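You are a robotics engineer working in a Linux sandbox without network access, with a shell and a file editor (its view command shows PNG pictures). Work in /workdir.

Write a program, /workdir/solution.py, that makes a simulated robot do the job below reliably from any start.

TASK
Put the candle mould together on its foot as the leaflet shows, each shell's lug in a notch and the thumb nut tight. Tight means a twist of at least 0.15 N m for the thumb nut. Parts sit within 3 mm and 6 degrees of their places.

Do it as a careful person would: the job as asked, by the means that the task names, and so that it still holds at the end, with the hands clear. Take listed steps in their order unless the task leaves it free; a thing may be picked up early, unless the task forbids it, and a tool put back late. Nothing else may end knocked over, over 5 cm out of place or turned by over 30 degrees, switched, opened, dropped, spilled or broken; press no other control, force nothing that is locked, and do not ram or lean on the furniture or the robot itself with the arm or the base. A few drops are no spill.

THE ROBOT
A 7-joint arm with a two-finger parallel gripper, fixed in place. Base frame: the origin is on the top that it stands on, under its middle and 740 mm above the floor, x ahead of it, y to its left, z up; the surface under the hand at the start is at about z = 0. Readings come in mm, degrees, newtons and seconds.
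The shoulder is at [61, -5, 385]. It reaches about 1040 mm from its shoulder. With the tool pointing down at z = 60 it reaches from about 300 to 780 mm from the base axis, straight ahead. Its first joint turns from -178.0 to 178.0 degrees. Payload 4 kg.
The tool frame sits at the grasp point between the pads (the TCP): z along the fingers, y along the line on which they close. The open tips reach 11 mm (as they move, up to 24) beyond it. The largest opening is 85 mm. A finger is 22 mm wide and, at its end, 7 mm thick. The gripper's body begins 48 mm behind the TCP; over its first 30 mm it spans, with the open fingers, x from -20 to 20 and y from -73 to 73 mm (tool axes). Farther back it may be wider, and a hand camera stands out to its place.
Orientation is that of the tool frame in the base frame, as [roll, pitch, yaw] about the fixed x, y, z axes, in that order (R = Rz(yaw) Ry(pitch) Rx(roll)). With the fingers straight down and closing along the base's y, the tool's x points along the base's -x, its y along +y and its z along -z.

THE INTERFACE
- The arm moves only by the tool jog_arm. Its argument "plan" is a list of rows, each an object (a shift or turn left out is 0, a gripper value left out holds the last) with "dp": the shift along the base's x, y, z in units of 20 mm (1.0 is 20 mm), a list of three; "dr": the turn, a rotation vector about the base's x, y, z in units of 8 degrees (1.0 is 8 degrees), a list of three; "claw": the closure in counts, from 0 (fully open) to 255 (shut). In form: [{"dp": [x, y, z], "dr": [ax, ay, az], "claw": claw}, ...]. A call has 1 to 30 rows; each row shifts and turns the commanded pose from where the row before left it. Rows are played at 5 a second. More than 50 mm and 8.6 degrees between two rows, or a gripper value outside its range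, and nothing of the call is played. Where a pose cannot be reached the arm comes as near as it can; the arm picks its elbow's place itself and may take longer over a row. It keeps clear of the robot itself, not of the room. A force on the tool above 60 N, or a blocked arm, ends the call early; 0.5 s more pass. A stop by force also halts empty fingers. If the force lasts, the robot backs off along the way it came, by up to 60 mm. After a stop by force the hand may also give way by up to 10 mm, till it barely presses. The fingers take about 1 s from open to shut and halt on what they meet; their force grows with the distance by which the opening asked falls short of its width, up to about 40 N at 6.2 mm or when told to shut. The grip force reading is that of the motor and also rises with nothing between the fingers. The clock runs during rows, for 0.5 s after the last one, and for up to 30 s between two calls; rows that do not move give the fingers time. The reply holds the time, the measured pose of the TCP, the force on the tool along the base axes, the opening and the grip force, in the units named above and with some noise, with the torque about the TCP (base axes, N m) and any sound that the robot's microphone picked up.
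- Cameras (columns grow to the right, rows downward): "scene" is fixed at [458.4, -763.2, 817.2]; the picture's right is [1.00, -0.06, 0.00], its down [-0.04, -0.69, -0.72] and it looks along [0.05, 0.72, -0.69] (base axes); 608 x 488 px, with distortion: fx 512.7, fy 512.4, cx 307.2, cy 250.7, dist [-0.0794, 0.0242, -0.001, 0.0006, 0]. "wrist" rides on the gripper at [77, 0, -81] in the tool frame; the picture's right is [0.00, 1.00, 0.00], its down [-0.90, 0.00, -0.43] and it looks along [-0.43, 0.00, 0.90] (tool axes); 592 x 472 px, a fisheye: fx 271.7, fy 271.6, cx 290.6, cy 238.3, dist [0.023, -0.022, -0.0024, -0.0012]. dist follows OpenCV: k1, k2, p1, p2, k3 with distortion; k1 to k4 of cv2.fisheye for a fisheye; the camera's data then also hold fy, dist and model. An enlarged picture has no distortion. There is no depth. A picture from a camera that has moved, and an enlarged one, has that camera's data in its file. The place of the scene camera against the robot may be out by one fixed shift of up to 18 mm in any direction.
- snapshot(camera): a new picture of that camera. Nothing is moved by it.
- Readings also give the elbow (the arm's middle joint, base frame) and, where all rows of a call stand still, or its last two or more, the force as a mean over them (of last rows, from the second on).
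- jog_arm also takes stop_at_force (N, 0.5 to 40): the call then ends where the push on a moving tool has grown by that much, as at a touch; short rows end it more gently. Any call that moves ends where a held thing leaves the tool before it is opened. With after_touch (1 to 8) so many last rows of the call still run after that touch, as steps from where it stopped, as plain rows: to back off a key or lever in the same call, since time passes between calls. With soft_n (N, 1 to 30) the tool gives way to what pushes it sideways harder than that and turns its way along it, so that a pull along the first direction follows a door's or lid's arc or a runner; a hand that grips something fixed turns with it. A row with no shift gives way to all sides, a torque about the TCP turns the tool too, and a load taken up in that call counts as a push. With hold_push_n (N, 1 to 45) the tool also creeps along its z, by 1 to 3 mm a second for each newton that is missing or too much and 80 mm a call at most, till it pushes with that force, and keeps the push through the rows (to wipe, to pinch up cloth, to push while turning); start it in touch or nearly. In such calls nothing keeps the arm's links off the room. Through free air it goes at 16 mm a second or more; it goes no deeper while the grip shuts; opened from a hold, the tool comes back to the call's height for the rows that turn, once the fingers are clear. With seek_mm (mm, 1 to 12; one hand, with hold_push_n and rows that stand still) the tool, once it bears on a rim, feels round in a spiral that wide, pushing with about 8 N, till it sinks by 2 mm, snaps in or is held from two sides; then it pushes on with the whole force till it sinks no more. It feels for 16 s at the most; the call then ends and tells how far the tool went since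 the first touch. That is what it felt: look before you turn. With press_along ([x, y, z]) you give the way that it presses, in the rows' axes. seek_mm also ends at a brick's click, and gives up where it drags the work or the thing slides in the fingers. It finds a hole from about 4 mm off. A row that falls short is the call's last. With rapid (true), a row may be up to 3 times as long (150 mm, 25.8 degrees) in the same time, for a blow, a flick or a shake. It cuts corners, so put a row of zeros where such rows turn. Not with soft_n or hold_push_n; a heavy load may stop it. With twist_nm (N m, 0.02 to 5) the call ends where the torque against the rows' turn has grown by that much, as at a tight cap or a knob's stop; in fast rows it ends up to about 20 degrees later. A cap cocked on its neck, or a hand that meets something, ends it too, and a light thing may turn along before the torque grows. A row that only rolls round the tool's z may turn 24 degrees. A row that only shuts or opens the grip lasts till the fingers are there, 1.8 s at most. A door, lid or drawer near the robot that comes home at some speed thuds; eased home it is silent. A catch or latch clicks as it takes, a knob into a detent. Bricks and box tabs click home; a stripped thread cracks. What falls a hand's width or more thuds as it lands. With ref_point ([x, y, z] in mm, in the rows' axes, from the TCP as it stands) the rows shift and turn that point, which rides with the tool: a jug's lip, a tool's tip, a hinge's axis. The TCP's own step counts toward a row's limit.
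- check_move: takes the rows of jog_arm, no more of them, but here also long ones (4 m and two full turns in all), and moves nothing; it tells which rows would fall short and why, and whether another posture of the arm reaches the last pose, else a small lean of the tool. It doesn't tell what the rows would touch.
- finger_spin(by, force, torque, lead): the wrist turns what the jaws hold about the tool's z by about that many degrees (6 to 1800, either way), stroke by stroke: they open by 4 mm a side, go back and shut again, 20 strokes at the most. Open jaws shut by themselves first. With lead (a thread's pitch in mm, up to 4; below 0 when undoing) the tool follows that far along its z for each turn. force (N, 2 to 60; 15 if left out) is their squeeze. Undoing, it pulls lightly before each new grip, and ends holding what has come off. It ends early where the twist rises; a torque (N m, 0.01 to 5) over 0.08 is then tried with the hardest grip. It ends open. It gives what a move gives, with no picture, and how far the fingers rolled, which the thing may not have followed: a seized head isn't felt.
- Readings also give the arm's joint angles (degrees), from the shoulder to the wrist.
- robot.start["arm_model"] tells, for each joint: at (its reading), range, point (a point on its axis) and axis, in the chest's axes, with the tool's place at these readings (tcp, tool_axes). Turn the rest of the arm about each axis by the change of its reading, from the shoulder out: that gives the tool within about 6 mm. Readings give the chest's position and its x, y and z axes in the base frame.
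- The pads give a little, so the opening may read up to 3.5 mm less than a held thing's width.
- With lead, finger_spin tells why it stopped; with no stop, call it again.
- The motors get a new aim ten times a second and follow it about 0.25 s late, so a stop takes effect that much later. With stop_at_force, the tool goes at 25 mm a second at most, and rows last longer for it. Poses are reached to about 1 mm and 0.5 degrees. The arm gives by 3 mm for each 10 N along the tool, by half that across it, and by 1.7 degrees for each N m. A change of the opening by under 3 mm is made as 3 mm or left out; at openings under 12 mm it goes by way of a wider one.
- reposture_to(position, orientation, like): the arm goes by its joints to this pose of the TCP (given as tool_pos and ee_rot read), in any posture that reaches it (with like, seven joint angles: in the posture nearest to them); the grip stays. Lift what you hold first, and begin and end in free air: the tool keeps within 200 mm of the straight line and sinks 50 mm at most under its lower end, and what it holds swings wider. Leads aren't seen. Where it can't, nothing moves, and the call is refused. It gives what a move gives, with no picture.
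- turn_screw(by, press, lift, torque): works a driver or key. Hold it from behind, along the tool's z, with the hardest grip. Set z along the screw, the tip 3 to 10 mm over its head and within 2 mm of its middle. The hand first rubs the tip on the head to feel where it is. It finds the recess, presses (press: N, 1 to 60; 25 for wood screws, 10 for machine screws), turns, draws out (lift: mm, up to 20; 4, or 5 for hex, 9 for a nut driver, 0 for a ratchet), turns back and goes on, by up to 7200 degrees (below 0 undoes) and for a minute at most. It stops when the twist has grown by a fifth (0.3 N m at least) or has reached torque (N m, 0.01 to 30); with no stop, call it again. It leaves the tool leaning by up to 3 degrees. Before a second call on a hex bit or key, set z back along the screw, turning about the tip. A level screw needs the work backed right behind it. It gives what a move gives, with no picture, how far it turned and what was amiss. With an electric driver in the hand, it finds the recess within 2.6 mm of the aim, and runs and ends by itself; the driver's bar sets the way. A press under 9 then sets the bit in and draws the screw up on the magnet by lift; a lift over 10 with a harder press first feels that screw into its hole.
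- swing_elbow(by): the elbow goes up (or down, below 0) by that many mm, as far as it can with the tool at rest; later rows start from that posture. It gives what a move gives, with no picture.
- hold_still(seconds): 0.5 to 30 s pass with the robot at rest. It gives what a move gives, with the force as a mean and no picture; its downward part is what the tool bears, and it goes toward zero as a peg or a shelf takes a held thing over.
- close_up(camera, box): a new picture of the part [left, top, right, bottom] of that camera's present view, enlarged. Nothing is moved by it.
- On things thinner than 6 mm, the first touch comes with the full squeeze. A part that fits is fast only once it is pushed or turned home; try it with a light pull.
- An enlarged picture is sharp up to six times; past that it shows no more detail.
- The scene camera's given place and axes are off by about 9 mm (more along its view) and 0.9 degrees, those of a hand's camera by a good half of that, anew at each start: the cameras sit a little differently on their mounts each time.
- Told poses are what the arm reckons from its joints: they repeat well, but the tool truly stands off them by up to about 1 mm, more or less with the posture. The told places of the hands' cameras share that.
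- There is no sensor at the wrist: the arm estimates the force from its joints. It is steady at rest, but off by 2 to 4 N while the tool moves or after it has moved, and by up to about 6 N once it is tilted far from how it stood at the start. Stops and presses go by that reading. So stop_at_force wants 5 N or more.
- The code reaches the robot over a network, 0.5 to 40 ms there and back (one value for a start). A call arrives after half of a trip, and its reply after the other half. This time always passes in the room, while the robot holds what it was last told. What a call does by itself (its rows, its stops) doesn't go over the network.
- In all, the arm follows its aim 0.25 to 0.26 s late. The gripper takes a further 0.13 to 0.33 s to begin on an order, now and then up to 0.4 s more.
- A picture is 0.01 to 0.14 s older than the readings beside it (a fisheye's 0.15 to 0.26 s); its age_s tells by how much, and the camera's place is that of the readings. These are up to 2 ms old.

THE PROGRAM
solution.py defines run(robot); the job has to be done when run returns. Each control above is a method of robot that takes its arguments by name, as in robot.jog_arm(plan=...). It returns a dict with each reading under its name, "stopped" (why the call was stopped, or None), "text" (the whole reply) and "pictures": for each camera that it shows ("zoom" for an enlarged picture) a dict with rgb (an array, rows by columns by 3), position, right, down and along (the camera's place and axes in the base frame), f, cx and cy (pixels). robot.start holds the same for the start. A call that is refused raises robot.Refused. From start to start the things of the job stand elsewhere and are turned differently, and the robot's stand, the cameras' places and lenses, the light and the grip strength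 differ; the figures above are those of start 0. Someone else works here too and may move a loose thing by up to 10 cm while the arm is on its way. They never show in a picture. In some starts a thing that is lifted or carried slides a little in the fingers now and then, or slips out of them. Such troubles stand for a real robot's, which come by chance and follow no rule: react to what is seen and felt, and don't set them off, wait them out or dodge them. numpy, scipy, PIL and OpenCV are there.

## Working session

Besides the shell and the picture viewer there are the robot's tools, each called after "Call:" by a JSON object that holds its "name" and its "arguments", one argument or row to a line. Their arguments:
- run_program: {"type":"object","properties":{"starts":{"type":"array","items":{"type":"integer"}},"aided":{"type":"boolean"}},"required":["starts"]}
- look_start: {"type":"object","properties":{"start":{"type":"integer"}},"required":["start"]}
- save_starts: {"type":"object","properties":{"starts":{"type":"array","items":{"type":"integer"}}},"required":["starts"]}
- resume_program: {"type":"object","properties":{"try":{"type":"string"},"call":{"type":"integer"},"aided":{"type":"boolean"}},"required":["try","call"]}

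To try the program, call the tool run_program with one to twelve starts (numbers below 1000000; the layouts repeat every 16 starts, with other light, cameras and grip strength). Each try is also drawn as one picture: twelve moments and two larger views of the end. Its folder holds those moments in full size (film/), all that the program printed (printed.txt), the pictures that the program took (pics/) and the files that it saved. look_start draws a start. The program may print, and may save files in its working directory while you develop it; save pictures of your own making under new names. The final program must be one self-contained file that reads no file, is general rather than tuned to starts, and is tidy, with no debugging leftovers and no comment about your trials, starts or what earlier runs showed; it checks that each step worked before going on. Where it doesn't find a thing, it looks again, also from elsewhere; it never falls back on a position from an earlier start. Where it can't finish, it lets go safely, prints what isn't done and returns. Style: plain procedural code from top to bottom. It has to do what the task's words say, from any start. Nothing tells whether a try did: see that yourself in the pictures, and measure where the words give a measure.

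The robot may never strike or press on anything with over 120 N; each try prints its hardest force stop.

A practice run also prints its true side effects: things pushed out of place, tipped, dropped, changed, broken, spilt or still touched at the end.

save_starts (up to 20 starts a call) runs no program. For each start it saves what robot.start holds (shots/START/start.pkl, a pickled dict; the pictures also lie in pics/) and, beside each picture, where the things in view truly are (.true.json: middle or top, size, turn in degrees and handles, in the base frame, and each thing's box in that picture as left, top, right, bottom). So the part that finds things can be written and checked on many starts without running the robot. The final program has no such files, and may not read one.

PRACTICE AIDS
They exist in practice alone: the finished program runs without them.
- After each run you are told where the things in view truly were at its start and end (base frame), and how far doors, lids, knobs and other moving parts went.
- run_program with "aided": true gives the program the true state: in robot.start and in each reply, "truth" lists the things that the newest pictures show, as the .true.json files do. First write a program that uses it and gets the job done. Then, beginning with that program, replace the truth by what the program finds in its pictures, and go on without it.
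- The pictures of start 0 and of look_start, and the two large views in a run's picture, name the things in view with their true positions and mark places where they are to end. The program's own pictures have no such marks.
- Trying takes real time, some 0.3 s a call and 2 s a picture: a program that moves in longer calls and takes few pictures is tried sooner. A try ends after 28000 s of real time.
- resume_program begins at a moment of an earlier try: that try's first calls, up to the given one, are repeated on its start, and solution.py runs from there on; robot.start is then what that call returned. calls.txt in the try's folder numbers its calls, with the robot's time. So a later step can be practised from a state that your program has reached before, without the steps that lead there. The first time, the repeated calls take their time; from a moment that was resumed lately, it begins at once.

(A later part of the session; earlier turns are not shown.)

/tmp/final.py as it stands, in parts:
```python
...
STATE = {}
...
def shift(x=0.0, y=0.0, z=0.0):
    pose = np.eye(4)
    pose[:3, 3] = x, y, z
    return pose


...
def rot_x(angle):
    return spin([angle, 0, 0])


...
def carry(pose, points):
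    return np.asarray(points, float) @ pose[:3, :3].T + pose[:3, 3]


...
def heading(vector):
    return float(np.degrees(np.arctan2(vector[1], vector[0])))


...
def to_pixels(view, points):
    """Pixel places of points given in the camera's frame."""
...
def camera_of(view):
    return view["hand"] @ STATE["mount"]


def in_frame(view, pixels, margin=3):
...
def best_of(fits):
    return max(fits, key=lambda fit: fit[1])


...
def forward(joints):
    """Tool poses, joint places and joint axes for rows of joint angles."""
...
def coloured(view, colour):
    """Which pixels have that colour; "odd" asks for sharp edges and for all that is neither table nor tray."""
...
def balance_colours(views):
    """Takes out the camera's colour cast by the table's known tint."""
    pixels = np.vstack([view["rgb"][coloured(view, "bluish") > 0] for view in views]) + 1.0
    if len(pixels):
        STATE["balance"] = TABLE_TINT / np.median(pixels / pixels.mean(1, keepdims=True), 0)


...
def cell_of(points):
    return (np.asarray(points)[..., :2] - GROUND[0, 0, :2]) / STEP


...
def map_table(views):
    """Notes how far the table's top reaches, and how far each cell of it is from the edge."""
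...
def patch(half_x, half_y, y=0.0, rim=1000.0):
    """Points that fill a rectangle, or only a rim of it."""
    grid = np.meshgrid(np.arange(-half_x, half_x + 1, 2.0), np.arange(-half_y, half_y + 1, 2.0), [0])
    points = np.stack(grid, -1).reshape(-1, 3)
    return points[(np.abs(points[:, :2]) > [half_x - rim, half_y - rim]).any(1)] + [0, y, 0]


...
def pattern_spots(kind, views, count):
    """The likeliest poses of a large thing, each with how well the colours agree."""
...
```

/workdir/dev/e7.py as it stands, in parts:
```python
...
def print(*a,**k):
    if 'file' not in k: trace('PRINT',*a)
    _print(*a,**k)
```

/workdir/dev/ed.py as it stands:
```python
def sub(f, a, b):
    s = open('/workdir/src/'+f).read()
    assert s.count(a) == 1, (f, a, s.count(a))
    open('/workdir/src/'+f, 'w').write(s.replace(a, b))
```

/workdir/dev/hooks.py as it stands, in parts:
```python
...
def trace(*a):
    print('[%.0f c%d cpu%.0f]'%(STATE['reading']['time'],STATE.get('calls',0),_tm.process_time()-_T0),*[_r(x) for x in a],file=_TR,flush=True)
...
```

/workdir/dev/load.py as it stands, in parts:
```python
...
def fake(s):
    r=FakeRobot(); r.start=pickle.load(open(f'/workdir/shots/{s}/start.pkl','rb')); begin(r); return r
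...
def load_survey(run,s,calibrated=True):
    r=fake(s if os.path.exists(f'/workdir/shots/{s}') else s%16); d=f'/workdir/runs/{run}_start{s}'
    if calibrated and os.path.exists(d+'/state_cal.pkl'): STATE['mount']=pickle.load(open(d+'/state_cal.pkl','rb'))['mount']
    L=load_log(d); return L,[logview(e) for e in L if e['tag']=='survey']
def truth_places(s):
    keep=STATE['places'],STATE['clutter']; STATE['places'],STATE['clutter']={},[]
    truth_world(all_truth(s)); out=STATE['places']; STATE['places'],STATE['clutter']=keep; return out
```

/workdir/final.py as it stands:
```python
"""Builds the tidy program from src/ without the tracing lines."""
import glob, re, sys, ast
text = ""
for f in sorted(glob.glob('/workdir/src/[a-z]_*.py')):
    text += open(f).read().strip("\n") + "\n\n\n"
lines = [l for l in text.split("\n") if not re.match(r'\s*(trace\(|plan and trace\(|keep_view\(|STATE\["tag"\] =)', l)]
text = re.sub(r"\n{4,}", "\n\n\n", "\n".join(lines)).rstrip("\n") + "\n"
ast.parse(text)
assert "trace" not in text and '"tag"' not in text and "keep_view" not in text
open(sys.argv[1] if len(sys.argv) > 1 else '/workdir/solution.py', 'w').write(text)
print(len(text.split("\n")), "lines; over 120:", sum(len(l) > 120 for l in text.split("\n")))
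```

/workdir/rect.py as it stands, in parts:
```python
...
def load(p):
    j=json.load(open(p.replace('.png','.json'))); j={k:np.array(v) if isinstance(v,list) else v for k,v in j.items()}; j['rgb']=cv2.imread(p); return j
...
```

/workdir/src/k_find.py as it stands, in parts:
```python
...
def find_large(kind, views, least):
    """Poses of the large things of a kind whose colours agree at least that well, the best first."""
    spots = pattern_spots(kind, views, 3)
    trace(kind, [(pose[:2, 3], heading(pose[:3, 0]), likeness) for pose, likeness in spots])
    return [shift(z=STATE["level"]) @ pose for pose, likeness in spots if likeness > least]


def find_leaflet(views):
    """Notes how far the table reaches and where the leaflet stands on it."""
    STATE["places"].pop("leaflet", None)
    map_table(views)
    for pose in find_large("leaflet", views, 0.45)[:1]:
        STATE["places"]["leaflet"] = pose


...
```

```bash
cd /workdir; cat src/m_work.py
```

```text
# ---------------------------------------------------------------- taking and holding

def forget(name, pose):
    """Notes that a part is no longer where it was thought to be."""
    STATE["places"].pop(name, None)
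    STATE["lost"][name] = pose
    STATE["held"] = None


def hand_for(part):
    """The hand's pose that puts the held part in that pose."""
    return part @ inverse(STATE["held"][1])


def held_pose():
    return hand_pose() @ STATE["held"][1]


def still_held():
    """Whether the part is still between the fingers; if it has gone, the hand opens and gets clear."""
    if STATE["held"] and STATE["reading"].get("stopped"):
        call("hold_still", seconds=1.0)
    if STATE["held"] and (opening() < STATE["grasp"]["shut"] + 2.5 or STATE["reading"]["grasp_force"] < 5):
        print(f"The {STATE['held'][0]} has left the fingers.")
        trace("LOST", opening(), STATE["reading"]["grasp_force"], held_pose()[:3, 3])
        forget(STATE["held"][0], held_pose())
        set_opening(STATE["grasp"]["open"])
        get_clear()
    return STATE["held"] is not None


def look_in_hand():
    """Measures anew how the held part sits in the fingers; tells whether it could be made out."""
    if not still_held():
        return False
    name, place = STATE["held"]
    shape = SHAPES[name]
    squash = np.diag([1, min((opening() + 0.6) / PARTS[name]["width"], 1) if name == "plug" else 1, 1, 1])
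    views = zoom_on(corners(name, held_pose()), 8)
    for view in views:
        view["blockers"].pop()
    hand = hand_pose()
    axes, slack, blockers = hand[:3, :3], (3, 0.7, 3, 0.7, 4, 2), blockers_for(name, hand[:3, 3])
    pose, score = refine(shape, hand @ place @ squash, views, slack, 2.0, blockers, axes, 0.2)
    if score < 0.55:
        swung = [hand @ shift(z=12) @ rot_y(angle) @ shift(z=-12) @ place @ squash for angle in range(-40, 41, 10)]
        starts = [fit for start in swung for fit in best_shifts(shape, start, views, 14, axes=axes[:, ::2], count=2)]
        starts.sort(key=lambda fit: -fit[1])
        fits = [refine(shape, start, views, slack, 2.0, blockers, axes, 0.2) for start, _ in starts[:5]]
        trace("  wide", score, [f[1] for f in fits])
        pose, score = best_of([(pose, score)] + [(other, share - 0.05) for other, share in fits])
    change = inverse(hand) @ pose @ inverse(squash)
    trace("in hand", name, score, carry(change, shape["middle"]) - carry(place, shape["middle"]), turn_between(place, change), "w", opening(), STATE["reading"]["grasp_force"])
    if score > 0.3:
        STATE["held"] = name, change
    return score > 0.3


def check_place(name, views):
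    """Refits a part near its noted pose; tells whether the newest view shows it there."""
    shape, pose = SHAPES[name], STATE["places"][name]
    blockers = blockers_for(name, pose[:3, 3])
    sway = 0.1 if lean(pose) < 2 else 2.0
    fits = [refine(shape, pose, views, (2, 2, 1, sway, sway, 3), 1.5, blockers)]
    if fits[0][1] < 0.5:
        fits.append(best_fit(shape, [pose], views, (2, 2, 1, sway, sway, 3), 8, blockers, 0.25))
    pose = best_of(fits)[0]
    score = refine(shape, pose, views[-1:], (0.3, 0.3, 0.3, 0.1, 0.1, 0.3), 0.5, blockers)[1]
    trace("part", name, [f[1] for f in fits], score, pose[:3, 3] - STATE["places"][name][:3, 3], pose[:3, 3], heading(pose[:3, 0]))
    if score > 0.3:
        STATE["places"][name] = pose
    return score > 0.3


def withdraw(hand, stops):
    """Takes the hand out along the stops of a way, from as high as it stands."""
    for stop in stops:
        for _ in range(2):
            if hand[2, 3] + stop[2] < hand_pose()[2, 3] + 2 or move_to(shift(*stop) @ hand, 80):
                break
            still_held()


def feel_to(target, speed, force=9.0):
    """A guarded move that gives up at a lasting touch; gives how far short of the target it ends."""
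    for _ in range(4):
        start = hand_pose()[:3, 3]
        if move_to(target, speed, stop_at_force=force) or np.linalg.norm(hand_pose()[:3, 3] - start) < 2.0:
            break
        if STATE["held"] and not still_held():
            break
    trace("  feel", hand_pose()[:3, 3] - target[:3, 3], STATE["reading"]["wrist_force"], STATE["reading"].get("stopped"))
    return float(np.linalg.norm(hand_pose()[:3, 3] - target[:3, 3]))


def feel_in(hand, stops, speed, force=9.0):
    """A guarded move back along the stops of a way to its start; gives how far short of that it ends."""
    if not stops[2, :2].any() or feel_to(shift(*stops[1]) @ hand, speed, force) < 3:
        feel_to(hand, speed, force)
    return float(np.linalg.norm(hand_pose()[:3, 3] - hand[:3, 3]))


def push_down(target, most):
    """Pushes down to a pose in short steps, with that force at the most; gives how far short of it the hand ends."""
    rest = call("hold_still", seconds=0.6)["wrist_force"][2]
    start, asked = hand_pose()[:3, 3], np.zeros(3)
    for _ in range(45):
        short, force = hand_pose()[2, 3] - target[2, 3], STATE["reading"]["wrist_force"][2] - rest
        trace("    push", short, force, opening())
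        if short < 0.3 or force > most:
            break
        step = shift(z=short - min(1.5, short + 0.3)) @ target
        asked += step[:3, 3] - hand_pose()[:3, 3]
        if not move_to(step):
            return short
    move_to(shift(*hand_pose()[:3, 3] - start - asked) @ hand_pose(), 20)
    return short


def grip(name, plan):
    """Closes the fingers on a part after a last look at it; tells whether it is between them."""
    grasp, way = plan["grasp"], plan["pick"]
    STATE["places"][name], STATE["grasp"] = way["part"], grasp
    set_opening(grasp["open"])
    if not travel(way["joints"], obstacles()):
        return False
    views, there = [], True
    for stop in way["stops"][:1:-1]:
        there = there and move_to(shift(*stop) @ STATE["places"][name] @ grasp["tool"], 70)
        views += zoom_on(corners(name, STATE["places"][name]), 10) if there else []
        there = there and check_place(name, views)
    hand = STATE["places"][name] @ grasp["tool"]
    if there and move_to(shift(*way["stops"][2]) @ hand, 25) and feel_in(hand, way["stops"], 20) < 3:
        place = inverse(hand_pose()) @ STATE["places"][name]
        set_opening(grasp["shut"])
        trace("gripped", opening(), STATE["reading"]["grasp_force"], STATE["reading"]["wrist_force"])
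        if grasp["shut"] + 3.5 < opening() < grasp["width"] + 2.5:
            STATE["held"] = name, place
            return True
        set_opening(grasp["open"])
    print(f"The {name} is not where it was seen.")
    withdraw(hand, way["stops"][1:])
    get_clear()
    forget(name, STATE["places"][name])
    return False


def release(pose):
    """Opens the fingers on the held part and notes that it lies in that pose."""
    set_opening(STATE["grasp"]["open"])
    STATE["places"][STATE["held"][0]], STATE["held"] = pose, None


def as_held():
    """The grasp as the part now sits in the fingers, with some slack for the errors of measuring that."""
    return dict(STATE["grasp"], tool=inverse(STATE["held"][1]), slack=1.2)


def nearest_ways(ways):
    """The three ways that are best for the held part from where the arm stands."""
    if not ways:
        return []
    ends = np.array([way["joints"] for way in ways])
    cost = distance(joints_now(), ends) + carrying_cost(joints_now(), ends) + [way["cost"] for way in ways]
    return [ways[k] for k in np.argsort(cost)[:3]]


def set_down(way):
    """Carries the held part along a way to the table and lets it go there."""
    name = STATE["held"][0]
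    if travel(way["joints"], obstacles()):
        look_in_hand()
        hand = hand_for(way["part"]) if still_held() else None
        if hand is not None and move_to(shift(*way["stops"][2]) @ hand, 70):
            feel_in(hand, way["stops"], 15, 6.0)
            if still_held():
                release(way["part"])
                withdraw(hand, way["stops"][1:])
                forget(name, way["part"])


def lay_down(planned=None):
    """Lays the held part on a free spot of the table, upright if the grasp allows it."""
    if planned and still_held():
        set_down(planned)
    if still_held():
        name = STATE["held"][0]
        choices = (picking_ways(name, laying_poses(name, rest), as_held()) for rest in PARTS[name]["rests"])
        for way in nearest_ways(next(filter(None, choices), [])):
            if still_held():
                set_down(way)


def drag_out(name):
    """Draws a part that cannot be gripped where it lies into the open, with the shut finger tips pressed on it."""
    pose = STATE["places"][name]
    plan = None if from_rod(pose) < 40 else plan_for_drag(name)
    trace("DRAG", plan and (plan[0][:3, 3], plan[0][:3, 2], plan[3]))
    if plan:
        hand, stops, joints, way = plan
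        set_opening(0)
        if travel(joints, obstacles()) and move_to(shift(*stops[2]) @ hand, 50):
            feel_to(shift(z=-3) @ hand, 15, 6.0)
            start = hand_pose()
            call("jog_arm", plan=rows_to(shift(*way) @ start, 20), hold_push_n=8, press_along=[0, 0, -1])
            moved = shift(*(hand_pose() - start)[:2, 3])
            trace("dragged", hand_pose()[:3, 3] - start[:3, 3], STATE["reading"]["wrist_force"])
            withdraw(moved @ hand, stops[2:])
            pose = moved @ pose
        get_clear()
        set_opening(60)
    forget(name, pose)


def make_foot_handy(name):
    """Draws the foot by its socket to a place near by, if the work cannot be done where it stands."""
    plan = None if foot_is_handy(name) else plan_for_foot(name)
    if plan is None:
        return
    hand, stops, joints, way = plan
    trace("SLIDE FOOT", way, joints)
    before = STATE["places"]["foot"][:3, 3]
    set_opening(80)
    if travel(joints, obstacles()) and measure_foot(zoom_on_foot()):
        hand = shift(*(STATE["places"]["foot"][:3, 3] - before)[:2]) @ hand
        if move_to(shift(*stops[2]) @ hand, 50) and feel_to(hand, 20) < 3:
            set_opening(50)
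            trace("socket", opening())
            if abs(opening() - 62) < 4:
                feel_to(shift(*way) @ hand, 20, 30.0)
                moved = shift(*(hand_pose() - hand)[:2, 3])
                move_foot(moved @ STATE["places"]["foot"])
                hand = moved @ hand
            set_opening(80)
        withdraw(hand, stops[2:])
    if not measure_foot(zoom_on_foot()):
        find_foot_again()


# ---------------------------------------------------------------- fitting

def line_up(way):
    """Holds the part over its seat after looking at the foot and into the hand; gives the seat, or None."""
    on_foot = inverse(STATE["places"]["foot"]) @ way["part"]
    if not (travel(way["joints"], obstacles()) and still_held()):
        return None
    views = zoom_on_foot()
    move_to(shift(*way["stops"][-2] - way["stops"][-1]) @ hand_pose(), 100)
    if not still_held():
        return None
    if not measure_foot(views + zoom_on_foot()):
        print("The foot is not where it was seen.")
        find_foot_again()
        return None
    seat = STATE["places"]["foot"] @ on_foot
    move_to(hand_for(shift(*way["stops"][2]) @ seat), 80)
    return seat if look_in_hand() else None


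def path_down(name):
    """Legs from over the rod down to a part's seat: shift along its x, height over the seat, and speed."""
    entry = PARTS[name]["entry"] - PARTS[name]["seat"]
    if "shell" in name:
        return [(4, entry, 25), (1.5, entry - 3, 20), (0.3, 23, 15), (0.1, 0, 10)]
    end = {"plug": 18.0, "thumb nut": 6.0}.get(name, 0.0)
    middle = [(0, entry - 15, 10), (0, end + 16, 25)] if entry - end > 35 else []
    return [(0, entry, 25), (0, entry - 3, 20)] + middle + [(0, end, 4 if name == "thumb nut" else 10)]


def lower(name, seat, error):
    """Lowers the held part to its seat, off by a small error; tells whether it got there.

    The second shell is let go early, at the socket's mouth, where the pads come down on the first one.
    """
    legs = path_down(name)
    for k, (out, height, speed) in enumerate(legs):
        target = hand_for(seat @ shift(out + error[0], error[1], height))
        short = feel_to(target, speed, 6.0 if name == "thumb nut" else 9.0)
        if not still_held() or short > (4.0 if k + 1 < len(legs) else 22.5 if name == "second shell" else 2.5):
            return False
        if k == 0 and height + PARTS[name]["seat"] < ROD_TIP and not look_in_hand():
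            return False
        if k == 1:
            settle_at(target, 20)
    return True


def press_plug(seat, tilt):
    """Pushes the held plug into the socket, and then home with the finger tips on either side of the rod."""
    push_down(hand_for(seat @ shift(z=7.5)), 38.0)
    release(seat)
    home = seat @ grasp_pose(SHAPES["plug"]["high"][2] + pad_drop(tilt), tilt, 18)
    move_to(shift(z=20) @ home, 40)
    set_opening(16)
    for _ in range(3):
        feel_to(shift(z=2) @ home, 10)
        short = push_down(shift(z=-3) @ home, 48.0) - 3
        trace("pressed", short)
        move_to(shift(z=20) @ home, 40)
        if short < 2.0:
            break
    set_opening(40)


def put_in(name, plan):
    """Brings the held part to its seat and lets it go there; it stays in the fingers if it does not go in."""
    for error in (0, 0), (0, 0), (0, 0), (0.7, 0), (-0.7, 0), (0, 0.7), (0, -0.7):
        if not look_in_hand():
            return
        slide = inverse(plan["grasp"]["tool"]) @ as_held()["tool"]
        ways = nearest_ways(fitting_ways(name, as_held()))
        if not ways and np.linalg.norm(slide[:3, 3]) < 3 and lean(slide) < 5 and from_rod(plan["drop"]["part"]) < 5:
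            ways = [plan["drop"]]
        if not ways:
            return
        seat = line_up(ways[0])
        if seat is None:
            continue
        hand = hand_for(seat)
        if lower(name, seat, error):
            if name == "plug":
                press_plug(seat, plan["grasp"]["tilt"])
            else:
                release(seat)
            withdraw(hand, ways[0]["stops"][1:3] * [0, 0, 1])
            return
        withdraw(hand, ways[0]["stops"][1:3])


def nearest_seat(name, pose):
    """The part's seat that takes the least turning from that pose."""
    if "shell" in name or name == "wick bar":
        return min(seat_poses(name), key=lambda seat: np.linalg.norm(turn_between(seat, pose)))
    return shift(*seat_poses(name)[0, :3, 3]) @ rot_z(heading(pose[:3, 0]))


def nearly_home(name):
    error = inverse(nearest_seat(name, STATE["places"][name])) @ STATE["places"][name]
    return np.hypot(*error[:2, 3]) < 6 and error[2, 3] < 13 and lean(error) < 15


def ease_home(name, plan):
    """Guides a part that has been gripped nearly in its seat the rest of the way."""
    seat = nearest_seat(name, held_pose())
    if name == "plug":
        press_plug(seat, plan["grasp"]["tilt"])
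    else:
        feel_to(hand_for(seat @ shift(z=path_down(name)[-1][1])), 8, 12.0)
        if still_held():
            release(seat)
    get_clear()


def sits_right(name, seat, pose, views):
    """Whether a pose matches a seat, leaving aside the depth along the line of sight, which a view tells poorly."""
    point = carry(seat, SHAPES[name]["middle"])
    sight = unit(sum(unit(camera_of(view)[:3, 3] - point) for view in views))
    miss = carry(pose, SHAPES[name]["middle"]) - point
    miss -= sight * np.clip(miss[:2] @ sight[:2] / (sight[:2] @ sight[:2] + 0.01), -7, 7)
    error = inverse(seat) @ pose
    turned = abs(heading(error[:3, 0])) if "shell" in name or name == "wick bar" else 0
    return np.hypot(*miss[:2]) < 3 and abs(miss[2]) < 2.8 and lean(error) < 4 and turned < 4


def look_at_seat(name, on_foot):
    """Looks from the side at a part meant to sit so on the foot; gives its pose there (or None) and if it is right."""
    shape, whole, views, wide = SHAPES[name], [], [], []
    seat = STATE["places"]["foot"] @ on_foot
    point = carry(seat, shape["middle"])
    rises = range(0, 30 if "shell" in name else int(ROD_TIP - PARTS[name]["seat"]), 7)
    sides = heading(seat[:3, 0]) + np.arange(-60, 61, 20) if "shell" in name else np.arange(0, 360, 20)
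    for _ in range(2):
        if (go_to_look(point, (210, 260), (30, 40) if name == "plug" else (50, 62), sides, 15.0, views)
                or go_to_look(point, (280, 340), (25, 35, 45), sides, 12.0, views)):
            whole += zoom_on_foot()
            measure_foot(whole)
            seat = STATE["places"]["foot"] @ on_foot
            views += zoom_on(np.vstack([corners(name, seat), corners(name, shift(z=15) @ seat)]), 14)
        blockers = [(SHAPES[other], STATE["places"][other]) for other in ["foot"] + STATE["fitted"]]
        pose, score = best_of(refine(shape, shift(z=rise) @ seat, views, (1, 1, 3, 2, 2, 3), 2.0, blockers, finest=0.3)
                              for rise in (0, 3, 6, 10, 15))
        trace("CHECK", name, score, (inverse(seat) @ pose)[:3, 3], "lean", lean(pose), "yaw", heading((inverse(seat) @ pose)[:3, 0]))
        if score > 0.45 and sits_right(name, seat, pose, views):
            return on_foot, True
        wide += zoom_on(np.vstack([corners(name, seat), corners(name, shift(z=rises[-1]) @ seat)]), 20)
    if score < 0.5:
        starts = [shift(z=rise) @ seat @ turn
                  for rise in rises for turn in (np.eye(4), rot_x(15), rot_x(-15), rot_y(15), rot_y(-15))]
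        starts += [seat @ rot_z(turn) for turn in range(-84, 90, 8) if name == "wick bar"]
        pose, score = best_of([(pose, score), best_fit(shape, starts, wide, (3, 3, 4, 8, 8, 8), 6, blockers)])
        trace("CHECK wide", name, score, (inverse(seat) @ pose)[:3, 3], "lean", lean(pose))
    if score < 0.42:
        return None, False
    if sits_right(name, seat, pose, views + wide):
        return on_foot, True
    return inverse(STATE["places"]["foot"]) @ pose, False


def check_seat(name, last):
    """Tells whether a part that has left the fingers over the foot sits right; notes where it is."""
    foot = STATE["places"]["foot"]
    on_foot = inverse(foot) @ nearest_seat(name, last) @ shift(z=NUT_TRAVEL * (name == "thumb nut"))
    seen, right = look_at_seat(name, on_foot)
    if seen is None and not measure_foot(zoom_on_foot()) and find_foot_again():
        seen, right = look_at_seat(name, on_foot)
    if from_rod(foot) < 9:
        move_foot(foot)
    if seen is None:
        forget(name, last)
    else:
        STATE["places"][name] = STATE["places"]["foot"] @ seen
    if right:
        STATE["fitted"].append(name)
    return right


def assemble(name):
    """Takes a part to its seat, by way of the table where one grasp does not do; tells whether it sits there."""
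    STATE["barred"] = []
    for _ in range(14):
        if still_held() or not find_missing(name):
            return False
        make_foot_handy(name)
        if name == "first shell" and "second shell" in STATE["places"] and not nearly_home(name):
            order_shells()
        STATE["tag"] = name
        moved, plan = plan_for(name)
        plan and trace("plan", moved, plan["rest"], plan["cost"], plan["grasp"]["tilt"], plan["grasp"]["width"], STATE["cramped"], plan["pick"]["joints"], plan["drop"]["joints"])
        if plan is None:
            drag_out(name)
        gripped = plan is not None and grip(moved, plan)
        STATE["cramped"] = False
        if not gripped:
            continue
        if moved == name and nearly_home(name):
            ease_home(name, plan)
        else:
            withdraw(hand_pose(), plan["pick"]["stops"][1:])
            if plan["rest"] is None:
                put_in(name, plan)
            lay_down(None if plan["rest"] is None else plan["drop"])
        last = STATE["places"].get(name, STATE["lost"].get(name))
        STATE["tag"] = "check " + name
        if not still_held() and moved == name and from_rod(last) < 50 and check_seat(name, last):
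            return True
    return False


# ---------------------------------------------------------------- tightening the nut

def over_nut():
    """Brings the open fingers round the nut, with the wrist free to turn; tells whether that worked."""
    name = "thumb nut"
    grasp = grasps(name)[0]
    set_opening(grasp["open"])
    ways = picking_ways(name, twins(name, shift(z=1.5) @ STATE["places"][name]), grasp)
    ways.sort(key=lambda way: way["cost"] + abs(way["joints"][6]) / 60 + distance(way["joints"], joints_now()) / 2)
    for way in ways[:3]:
        if travel(way["joints"], obstacles()):
            move_to(shift(z=25) @ way["part"] @ grasp["tool"], 60)
            nut = shift(z=-1.5) @ way["part"]
            pose, score = refine(SHAPES[name], nut, zoom_on(corners(name, nut), 10), (2, 2, 0.1, 0.1, 0.1, 0.1), 1.5,
                                 blockers_for(name, nut[:3, 3]))
            trace("nut from above", score, pose[:3, 3] - nut[:3, 3], joints_now())
            return score > 0.3 and feel_to(shift(*(pose - nut)[:2, 3] / 2) @ way["part"] @ grasp["tool"], 15) < 1.5
    return False


def spin_nut(by, torque):
    """Turns the nut; gives how far the fingers rolled and whether the twist rose to that torque."""
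    reply = call("finger_spin", by=by, force=15, torque=torque, lead=np.copysign(PITCH, by))
    trace([l for l in reply.get("text", "").split("\n") if l.split(":")[0] in ("tool_pos", "ee_rot", "mean force", "joint angles", "fingers rolled", "strokes", "sound")])
    return abs(reply.get("fingers rolled", 0.0)), "torque asked" in (reply["stopped"] or "")


def run_down():
    """Screws the nut on until it stands fast against a new try, then nips it up; tells whether it stood fast."""
    total = 0.0
    for _ in range(12):
        rolled, held_back = spin_nut(1800, 0.2)
        total += rolled
        if held_back and rolled < 25:
            spin_nut(30, 0.3)
            return True
        if total > 3600:
            break
    return False


def gap_under_nut():
    """Looks from the side at the nut and the wick bar; gives the gap between them, or None if they are not seen."""
    places, views = STATE["places"], []
    marks = np.vstack([corners(name, places[name]) for name in ("wick bar", "thumb nut")])
    sides = heading(places["wick bar"][:3, 0]) + np.r_[40:141:20, 220:321:20]
    for _ in range(2):
        if go_to_look(marks.mean(0), (200, 250, 300), (55, 65, 75), sides, 15.0, views):
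            views += zoom_on(marks, 8)
        blockers = blockers_for("wick bar", places["foot"][:3, 3])
        bar, bar_score = refine(SHAPES["wick bar"], places["wick bar"], views, (2, 2, 2, 1, 1, 6), 2.5,
                                blockers, finest=0.3)
        blockers = blockers_for("thumb nut", places["foot"][:3, 3])
        nut, score = best_of(refine(SHAPES["thumb nut"], bar @ shift(z=9 + rise), views, (0.3, 0.3, 3, 1, 1, 1), 1.5,
                                    blockers, finest=0.3) for rise in (0, 2.5, 5, 7.5))
        gap = (inverse(bar) @ nut)[2, 3] - 9
        trace("GAP", bar_score, score, gap, (inverse(places["wick bar"]) @ bar)[:3, 3], heading((inverse(places["wick bar"]) @ bar)[:3, 0]))
        if min(bar_score, score) > 0.42:
            places["thumb nut"] = places["wick bar"] @ shift(z=9 + gap)
            return gap
    return None


def tighten():
    """Screws the nut down on the wick bar; tells whether it is tight there."""
    name, fast = "thumb nut", False
    for _ in range(4):
        if over_nut():
            if fast:
                spin_nut(-180, 0.5)
            fast = run_down()
        set_opening(50)
        get_clear()
        gap = gap_under_nut()
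        if gap is None and find_foot_again():
            gap = gap_under_nut()
        if gap is None and not fast:
            STATE["fitted"].remove(name)
            forget(name, STATE["places"][name])
            if not assemble(name):
                return False
        elif fast and (gap is None or gap < 1.5):
            return gap is not None
    return False


# ---------------------------------------------------------------- the job

def let_go():
    """Leaves whatever is still held on the table and takes the hand clear."""
    lay_down()
    if still_held():
        feel_to(shift(z=-held_pose()[2, 3]) @ hand_pose(), 25, 6.0)
        if still_held():
            release(held_pose())
    get_clear()


def run(robot):
    STATE.clear()
    STATE.update(robot=robot, reading=robot.start, lens=robot.start["pictures"]["wrist"], mount=MOUNT,
                 bias=np.zeros(6), balance=np.ones(3), slopes=[], level=0.0, top=None, inland=None, clutter=[],
                 places={}, lost={}, absent=set(), fitted=[], barred=[], held=None, grasp=None, cramped=False)
    read_arm(robot.start)
    if not learn_scene():
        print("Not done: the mould's foot was not found, so nothing is fitted.")
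        return
    tight = all(assemble(name) for name in PARTS) and tighten()
    let_go()
    for name in PARTS:
        if name not in STATE["fitted"]:
            print(f"Not done: the {name} is not fitted.")
    if tight:
        print("The mould is together and its nut is tight.")
    else:
        print("Not done: the thumb nut is not known to be tight.")
```

```bash
cd /workdir; cp -r src bak/src_010652; python3 - <<'EOF'
exec(open('dev/ed.py').read())
sub('src/k_find.py','''def find_leaflet(views):
    """Notes how far the table reaches and where the leaflet stands on it."""
    STATE["places"].pop("leaflet", None)
    map_table(views)
    for pose in find_large("leaflet", views, 0.45)[:1]:
        STATE["places"]["leaflet"] = pose
''','''def paper_covered(pose, views):
    """How much white, less the bare table, the leaflet's face takes in when it stands in that pose."""
    face, area = carry(pose @ shift(y=-96) @ rot_x(62), patch(206, 146, 150)), 0.0
    for view in views:
        pixels = to_pixels(view, carry(inverse(camera_of(view)), face))
        columns, rows = 3 * np.unique(pixels[in_frame(view, pixels)] // 3, axis=0).astype(int).T
        area += (coloured(view, "white") - 2 * coloured(view, "table"))[rows, columns].sum()
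    return area


def find_leaflet(views):
    """Notes how far the table reaches and where the leaflet stands on it."""
    STATE["places"].pop("leaflet", None)
    map_table(views)
    fits = [(pose, likeness * paper_covered(pose, views))
            for pose, likeness in pattern_spots("leaflet", views, 4) if likeness > 0.45]
    trace("leaflet", [(pose[:2, 3], heading(pose[:3, 0]), score) for pose, score in fits])
    if fits:
        STATE["places"]["leaflet"] = shift(z=STATE["level"]) @ best_of(fits)[0]
''')
EOF
grep -c "refused" runs/04[56]*/trace.txt runs/038*/trace.txt | grep -v ":0"; grep -n "carrying_cost" -A22 src/h_plan.py | head -60; cat dev/hooks.py | head -60; cat runs/046_start253/calls.txt | head -3; ls runs/046_start253
```

```text
runs/046_start248/trace.txt:3
runs/046_start253/trace.txt:2
runs/038_start218/trace.txt:1
250:def carrying_cost(starts, ends):
251-    """What speaks against carrying a part from posture to posture: a long swing, or one near the table's edge."""
252-    path = forward(np.linspace(starts, ends, 9).reshape(-1, 7))[0][:, :3, 3].reshape(9, -1, 3)
253-    inland = ndimage.map_coordinates(STATE["inland"], cell_of(path).T[::-1], order=0).min(1)
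254-    return np.linalg.norm(np.diff(path, axis=0), axis=2).sum(0) / 400 + np.maximum(140 - inland, 0) / 35
255-
256-
257-def best_pair(picks, drops):
258-    """The cheapest pick and drop that go together, and their cost."""
259-    starts, ends = (np.array([way["joints"] for way in ways]) for ways in (picks, drops))
260-    cost = (np.array([way["cost"] for way in picks])[:, None] + np.array([way["cost"] for way in drops])
261-            + distance(starts, joints_now())[:, None] + distance(starts[:, None], ends[None]))
262-    first, second = np.unravel_index(np.argsort(cost, None)[:400], cost.shape)
263:    cost = cost[first, second] + carrying_cost(starts[first], ends[second])
264-    return cost.min(), picks[first[cost.argmin()]], drops[second[cost.argmin()]]
265-
266-
267-def free_spots(name):
268-    """Places on the bare table with much room round them, within easy reach."""
269-    cells = GROUND[::5, ::5][STATE["inland"][::5, ::5] > 100]
270-    cells = cells[(np.abs(np.hypot(cells[:, 0], cells[:, 1]) - 500) < 130) & (cells[:, 0] > 0)]
271-    around = [body for body in obstacles(name) if body["name"] != "table"]
272-    room = np.min([gap_to(body, cells + [0, 0, height]) for body in around for height in (5, 70)], 0)
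273-    room[[floor_at(cell) > STATE["level"] for cell in cells]] -= 20
274-    worth = np.minimum(room, 110) - np.linalg.norm(cells[:, :2] - hand_pose()[:2, 3], axis=1) / 15
275-    spots = []
276-    while len(spots) < 4 and room.max(initial=0) > 45:
277-        spots.append(cells[np.where(room > 45, worth, -np.inf).argmax()])
278-        room[np.linalg.norm(cells - spots[-1], axis=1) < 120] = 0
279-    return spots
280-
281-
282-def laying_poses(name, rest):
283-    """Poses on free spots in which a part may be left at that angle; on its side, it must be possible to right it."""
284-    families = [twins(name, shift(z=0.7) @ pose)
285-                for spot in free_spots(name) for pose in rest_poses(name, spot, rest, 30)]

import pickle as _pk, time as _tm
import sys as _sys, resource as _rs
_TR=_sys.stdout if 'OFFLINE' in globals() else open('trace.txt','w')
_LOG=[]; _T0=_tm.process_time()
def _r(x):
    if isinstance(x,(np.ndarray,float,np.floating)): return np.round(x,2).tolist()
    if isinstance(x,(list,tuple)): return [_r(y) for y in x]
    return x
def trace(*a):
    print('[%.0f c%d cpu%.0f]'%(STATE['reading']['time'],STATE.get('calls',0),_tm.process_time()-_T0),*[_r(x) for x in a],file=_TR,flush=True)
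_call=call
def call(name,**k):
    r=_call(name,**k); STATE['calls']=STATE.get('calls',0)+1
    if r.get('stopped'): trace('STOPPED',name,r['stopped'])
    if 'sound' in r or 'heard' in r.get('text',''): trace('TEXT',[l for l in r['text'].split('\n') if 'sound' in l or 'heard' in l])
    return r
def keep_view(view):
    _log({'pic':{k:v for k,v in view.items() if k not in('blockers','slopes','layers')},'tag':STATE.get('tag',''),'pos':STATE['reading']['tool_pos'],'rot':STATE['reading']['ee_rot'],'q':STATE['reading']['joint angles'],'mount':STATE['mount'].copy(),'t':STATE['reading']['time'],'places':dict(STATE['places']),'held':STATE['held'],'calls':STATE.get('calls',0)})
def _log(e):
    with open('views.pkl','ab') as f: _pk.dump(e,f)
def save_log(): pass
def save_state(tag):
    _pk.dump({k:v for k,v in STATE.items() if k not in('robot','hand points','lens','reading','slopes')},open('state_%s.pkl'%tag,'wb')); trace('saved',tag)
def begin(robot):
    STATE.clear(); STATE.update(robot=robot,reading=robot.start,held=None,bias=np.zeros(6),mount=MOUNT.copy(),places={},fitted=[],clutter=[],level=0.0,top=None,balance=np.ones(3),slopes=[],lost={},absent=set(),grasp=None,cramped=False,barred=[])
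    if 'wrist' in robot.start.get('pictures',{}) and 'arm_model' in robot.start: STATE['lens']=robot.start['pictures']['wrist']; read_arm(robot.start)
def truth_pose(t): return shift(t['centre'][0],t['centre'][1],t['foot_top_z'][0])@rot_z(t['yaw'])
_NAMES={'mould foot':'foot','seal plug':'plug','wide blue band':'blue band','narrow yellow band':'yellow band','pouring collar':'collar','wick bar':'wick bar','thumb nut':'thumb nut','candle mould leaflet':'leaflet'}
def truth_world(truth):
    P=STATE['places']
    for t in truth:
        n=t['name']
        if 'size' not in t: STATE['clutter'].append(post(shift(*t['centre'][:2]),110,0,110,0,'shirt')); continue
        if n=='mould shell': P['second shell' if 'first shell' in P else 'first shell']=truth_pose(t)@shift(-15)
        elif 'tray' in n: P['tray 2' if 'tray 1' in P else 'tray 1']=truth_pose(t)
        elif n in _NAMES: P[_NAMES[n]]=truth_pose(t)
        else: print('unknown',t)
1 1.8 s jog_arm
2 4.9 s reposture_to
3 5.9 s hold_still
calls.txt
film
film.png
pics
printed.txt
solution.py
state_failed.pkl
state_first_shell.pkl
state_found.pkl
state_plug.pkl
trace.txt
views.pklTraceback (most recent call last):
  File "<stdin>", line 2, in <module>
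  File "<string>", line 2, in sub
FileNotFoundError: [Errno 2] No such file or directory: '/workdir/src/src/k_find.py'
```

```bash
cd /workdir; python3 - <<'EOF'
exec(open('dev/ed.py').read())
sub('k_find.py','''def find_leaflet(views):
    """Notes how far the table reaches and where the leaflet stands on it."""
    STATE["places"].pop("leaflet", None)
    map_table(views)
    for pose in find_large("leaflet", views, 0.45)[:1]:
        STATE["places"]["leaflet"] = pose
''','''def paper_covered(pose, views):
    """How much white, less the bare table, the leaflet's face takes in when it stands in that pose."""
    face, area = carry(pose @ shift(y=-96) @ rot_x(62), patch(206, 146, 150)), 0.0
    for view in views:
        pixels = to_pixels(view, carry(inverse(camera_of(view)), face))
        columns, rows = 3 * np.unique(pixels[in_frame(view, pixels)] // 3, axis=0).astype(int).T
        area += (coloured(view, "white") - 2 * coloured(view, "table"))[rows, columns].sum()
    return area


def find_leaflet(views):
    """Notes how far the table reaches and where the leaflet stands on it."""
    STATE["places"].pop("leaflet", None)
    map_table(views)
    fits = [(pose, likeness * paper_covered(pose, views))
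            for pose, likeness in pattern_spots("leaflet", views, 4) if likeness > 0.45]
    trace("leaflet", [(pose[:2, 3], heading(pose[:3, 0]), score) for pose, score in fits])
    if fits:
        STATE["places"]["leaflet"] = shift(z=STATE["level"]) @ best_of(fits)[0]
''')
EOF
cat > dev/q23.py <<'EOF'
exec(open('/workdir/dev/load.py').read())
r=fake(13); d='/workdir/runs/046_start253'
STATE.update(pickle.load(open(d+'/state_first_shell.pkl','rb')))
a=np.array([-37.27,41.64,0.0,118.83,-62.1,34.43,-36.18]); b=np.array([-50.48,58.56,0.0,122.42,-69.0,-60.35,-1.04])
P=forward(np.linspace(a,b,9))[0]
for q,p in zip(np.linspace(a,b,9),P): print(q.round(),p[:3,3].round(),p[:3,2].round(2),ndimage.map_coordinates(STATE['inland'],cell_of(p[None,:3,3]).T[::-1],order=0))
print(ndimage.map_coordinates(STATE['inland'],cell_of(np.array([[144,-546,0.]])).T[::-1],order=0))
print({k:v[:3,3].round() for k,v in STATE['places'].items()})
EOF
python3 dev/q23.py; grep -B3 -A3 refused runs/038_start218/trace.txt | cut -c1-200; cat dev/resume.py dev/e16.py
```

```text
[-37.  42.   0. 119. -62.  34. -36.] [ 467. -114.  135.] [ 0.32  0.38 -0.87] [263.06]
[-39.  44.   0. 119. -63.  23. -32.] [ 450. -177.   99.] [ 0.29  0.2  -0.93] [234.78]
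[-41.  46.   0. 120. -64.  11. -27.] [ 422. -241.   72.] [ 0.23  0.02 -0.97] [209.3]
[-42.  48.   0. 120. -65.  -1. -23.] [ 386. -301.   56.] [ 0.15 -0.16 -0.98] [195.18]
[-44.  50.   0. 121. -66. -13. -19.] [ 342. -357.   51.] [ 0.04 -0.32 -0.95] [186.68]
[-46.  52.   0. 121. -66. -25. -14.] [ 294. -407.   57.] [-0.08 -0.46 -0.88] [181.02]
[-47.  54.   0. 122. -67. -37. -10.] [ 244. -448.   74.] [-0.21 -0.59 -0.78] [189.53]
[-49.  56.   0. 122. -68. -49.  -5.] [ 196. -481.  100.] [-0.33 -0.68 -0.65] [200.84]
[-50.  59.   0. 122. -69. -60.  -1.] [ 152. -504.  135.] [-0.43 -0.75 -0.5 ] [217.81]
[195.18]
{'foot': array([364., -87.,  -1.]), 'leaflet': array([ 512., -268.,    0.]), 'tray 0': array([ 117., -272.,    0.]), 'tray 1': array([515., 135.,   0.]), 'peg 180 of tray 1': array([527.,  65.,   5.]), 'peg 270 of tray 1': array([585., 147.,   5.]), 'blue band': array([  55., -417.,    0.]), 'yellow band': array([ 296., -257.,   -1.]), 'collar': array([ 117., -343.,    4.]), 'wick bar': array([ 117., -201.,    4.]), 'first shell': array([364., -87.,  15.]), 'second shell': array([498., -57.,  -2.]), 'thumb nut': array([429.,  10.,  -1.]), 'plug': array([364., -87.,  13.])}
[898 c561 cpu103] part thumb nut [0.72] 0.72 [-0.08, 0.17, -0.73] [275.38, 369.79, 14.87] 120.01
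[902 c563 cpu103]   feel [0.46, -0.2, -0.3] [-0.2, -0.4, 0.0] None
[904 c564 cpu103] gripped 26.5 24.3 [0.0, -0.4, 0.5]
[910 c569 cpu103] STOPPED reposture_to refused
[919 c574 cpu103] in hand thumb nut 0.69 [0.41, 0.65, 0.32] [0.05, 1.46, 0.39] w 26.5 24.2
[924 c576 cpu103]   feel [0.32, 0.67, -1.0] [-2.0, -1.3, 0.5] None
[945 c588 cpu104] thumb nut spots [[[420.0, 276.0], 0.38999998569488525], [[92.0, 152.0], 0.2800000011920929], [[136.0, -52.0], 0.23999999463558197], [[228.0, -144.0], 0.20999999344348907]]

def load_state(robot,path):
    begin(robot); STATE.update(_pk.load(open('/workdir/runs/'+path,'rb')))
    STATE['lens']=call('snapshot',camera='wrist')['pictures']['wrist']

def run(robot):
    load_state(robot,'043_start227/state_found.pkl')
    forget('plug', STATE['places']['foot'] @ shift(z=170))
    trace(assemble('plug')); save_state('end')
```

View /workdir/runs/046_start253/film.png

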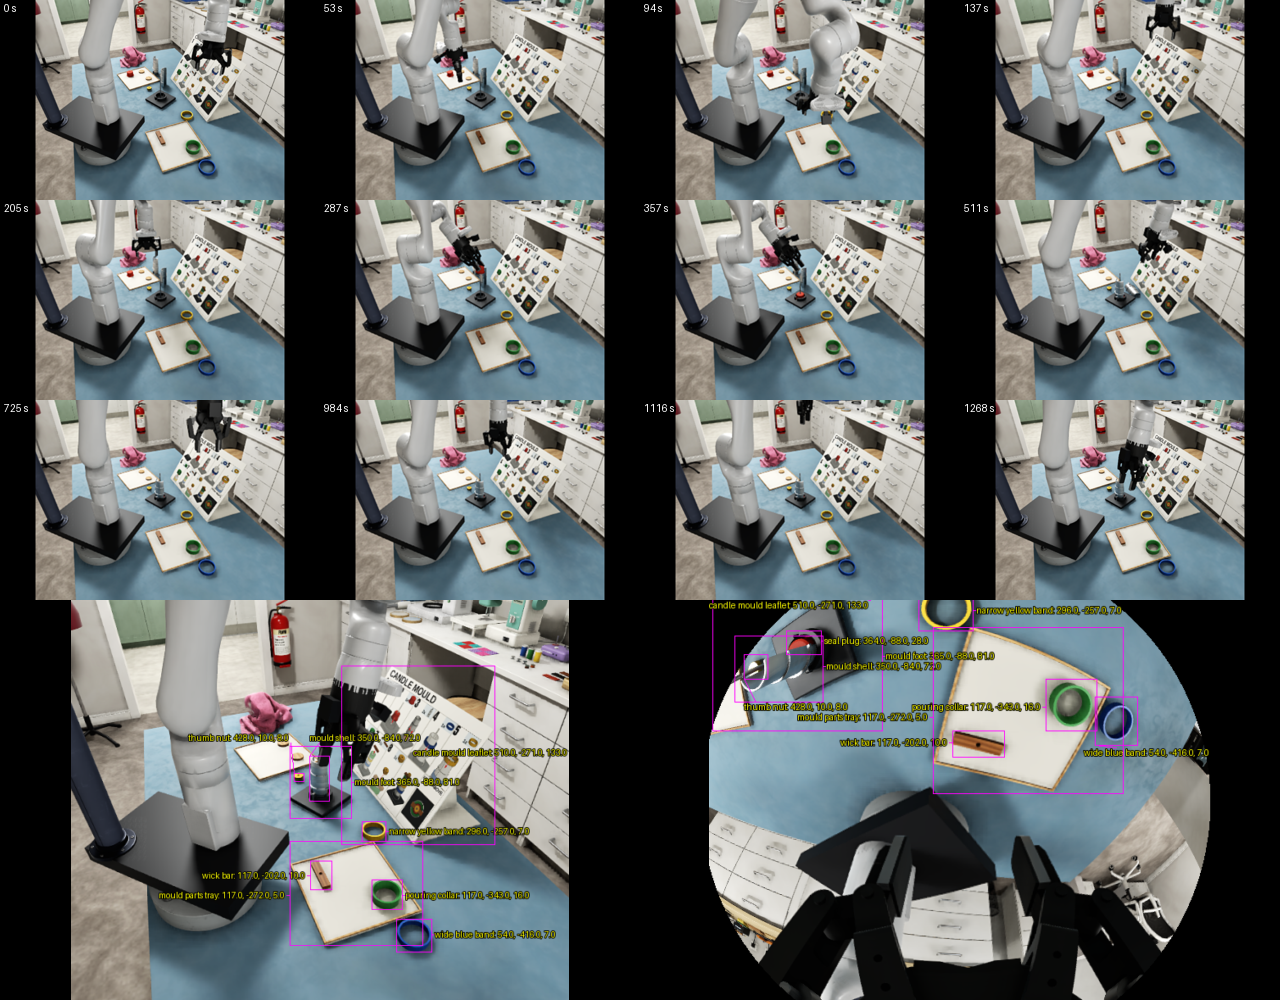

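```bash
cd /workdir; cat > dev/q24.py <<'EOF'
exec(open('/workdir/dev/load.py').read())
for run,s in (('046',248),('022',104),('046',252),('045',238),('045',240)):
  for cal in (False,True):
    L,views=load_survey(run,s,cal); views=views[:6]
    balance_colours(views); find_leaflet(views)
    t=truth_places(s%16)['leaflet']; p=STATE['places']['leaflet']
    print(s,cal,(p-t)[:2,3].round(),round(heading(p[:3,0])-heading(t[:3,0])))
EOF
python3 dev/q24.py | cut -c1-200; python3 final.py; python3 dev/lint.py solution.py; grep -c "trace\|keep_view\|save_state" solution.py; python3 -c "import ast;ast.parse(open('solution.py').read())"; cp solution.py bak/final_010700.py; cp -r src bak/src_010700; diff bak/final_312215.py solution.py
```

```text
leaflet [[[584.0, -64.0], 72.0, 454.67], [[680.0, -64.0], -132.0, 2649.36]]
248 False [-3. -3.] -1
leaflet [[[584.0, -64.0], 72.0, 454.67], [[680.0, -64.0], -132.0, 2649.36]]
248 True [-3. -3.] -1
leaflet [[[680.0, -60.0], -132.0, 2720.83], [[584.0, -64.0], 72.0, 463.89]]
104 False [-3.  1.] -1
leaflet [[[680.0, -60.0], -132.0, 2720.83], [[584.0, -64.0], 72.0, 463.89]]
104 True [-3.  1.] -1
leaflet [[[552.0, -240.0], -135.0, 4305.27], [[552.0, -396.0], -42.0, 2551.37]]
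252 False [-4. -5.] 0
leaflet [[[552.0, -240.0], -135.0, 4305.27], [[552.0, -396.0], -42.0, 2551.37]]
252 True [-4. -5.] 0
leaflet [[[560.0, -236.0], -132.0, 4138.83], [[556.0, -404.0], -48.0, 2769.38]]
238 False [  0. -13.] 2
leaflet [[[560.0, -236.0], -132.0, 4138.83], [[556.0, -404.0], -48.0, 2769.38]]
238 True [  0. -13.] 2
leaflet [[[636.0, 132.0], -48.0, 3148.21], [[596.0, 320.0], 54.0, 510.43]]
240 False [-2. -5.] -2
leaflet [[[636.0, 132.0], -48.0, 3148.21], [[596.0, 320.0], 54.0, 510.43]]
240 True [-2. -5.] -2
2389 lines; over 120: 0
unused globals []
0
1690a1691,1700
> def paper_covered(pose, views):
>     """How much white, less the bare table, the leaflet's face takes in when it stands in that pose."""
>     face, area = carry(pose @ shift(y=-96) @ rot_x(62), patch(206, 146, 150)), 0.0
>     for view in views:
>         pixels = to_pixels(view, carry(inverse(camera_of(view)), face))
>         columns, rows = 3 * np.unique(pixels[in_frame(view, pixels)] // 3, axis=0).astype(int).T
>         area += (coloured(view, "white") - 2 * coloured(view, "table"))[rows, columns].sum()
>     return area
> 
> 
1695,1696c1705,1708
<     for pose in find_large("leaflet", views, 0.45)[:1]:
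<         STATE["places"]["leaflet"] = pose
---
>     fits = [(pose, likeness * paper_covered(pose, views))
>             for pose, likeness in pattern_spots("leaflet", views, 4) if likeness > 0.45]
>     if fits:
>         STATE["places"]["leaflet"] = shift(z=STATE["level"]) @ best_of(fits)[0]
1735c1747,1748
<     guesses = [(rest, 0, ring) for rest in PARTS[name]["rests"]]
---
>     rests = PARTS[name]["rests"]
>     guesses = [(rest, 0, ring) for rest in rests]
1739c1752
<         guesses += [(20, 0, ring), (40, 0, ring)]
---
>         guesses += [(tilt, 0, ring) for tilt in range(20, max(rests), 20) if np.abs(tilt - np.array(rests)).min() > 10]
```

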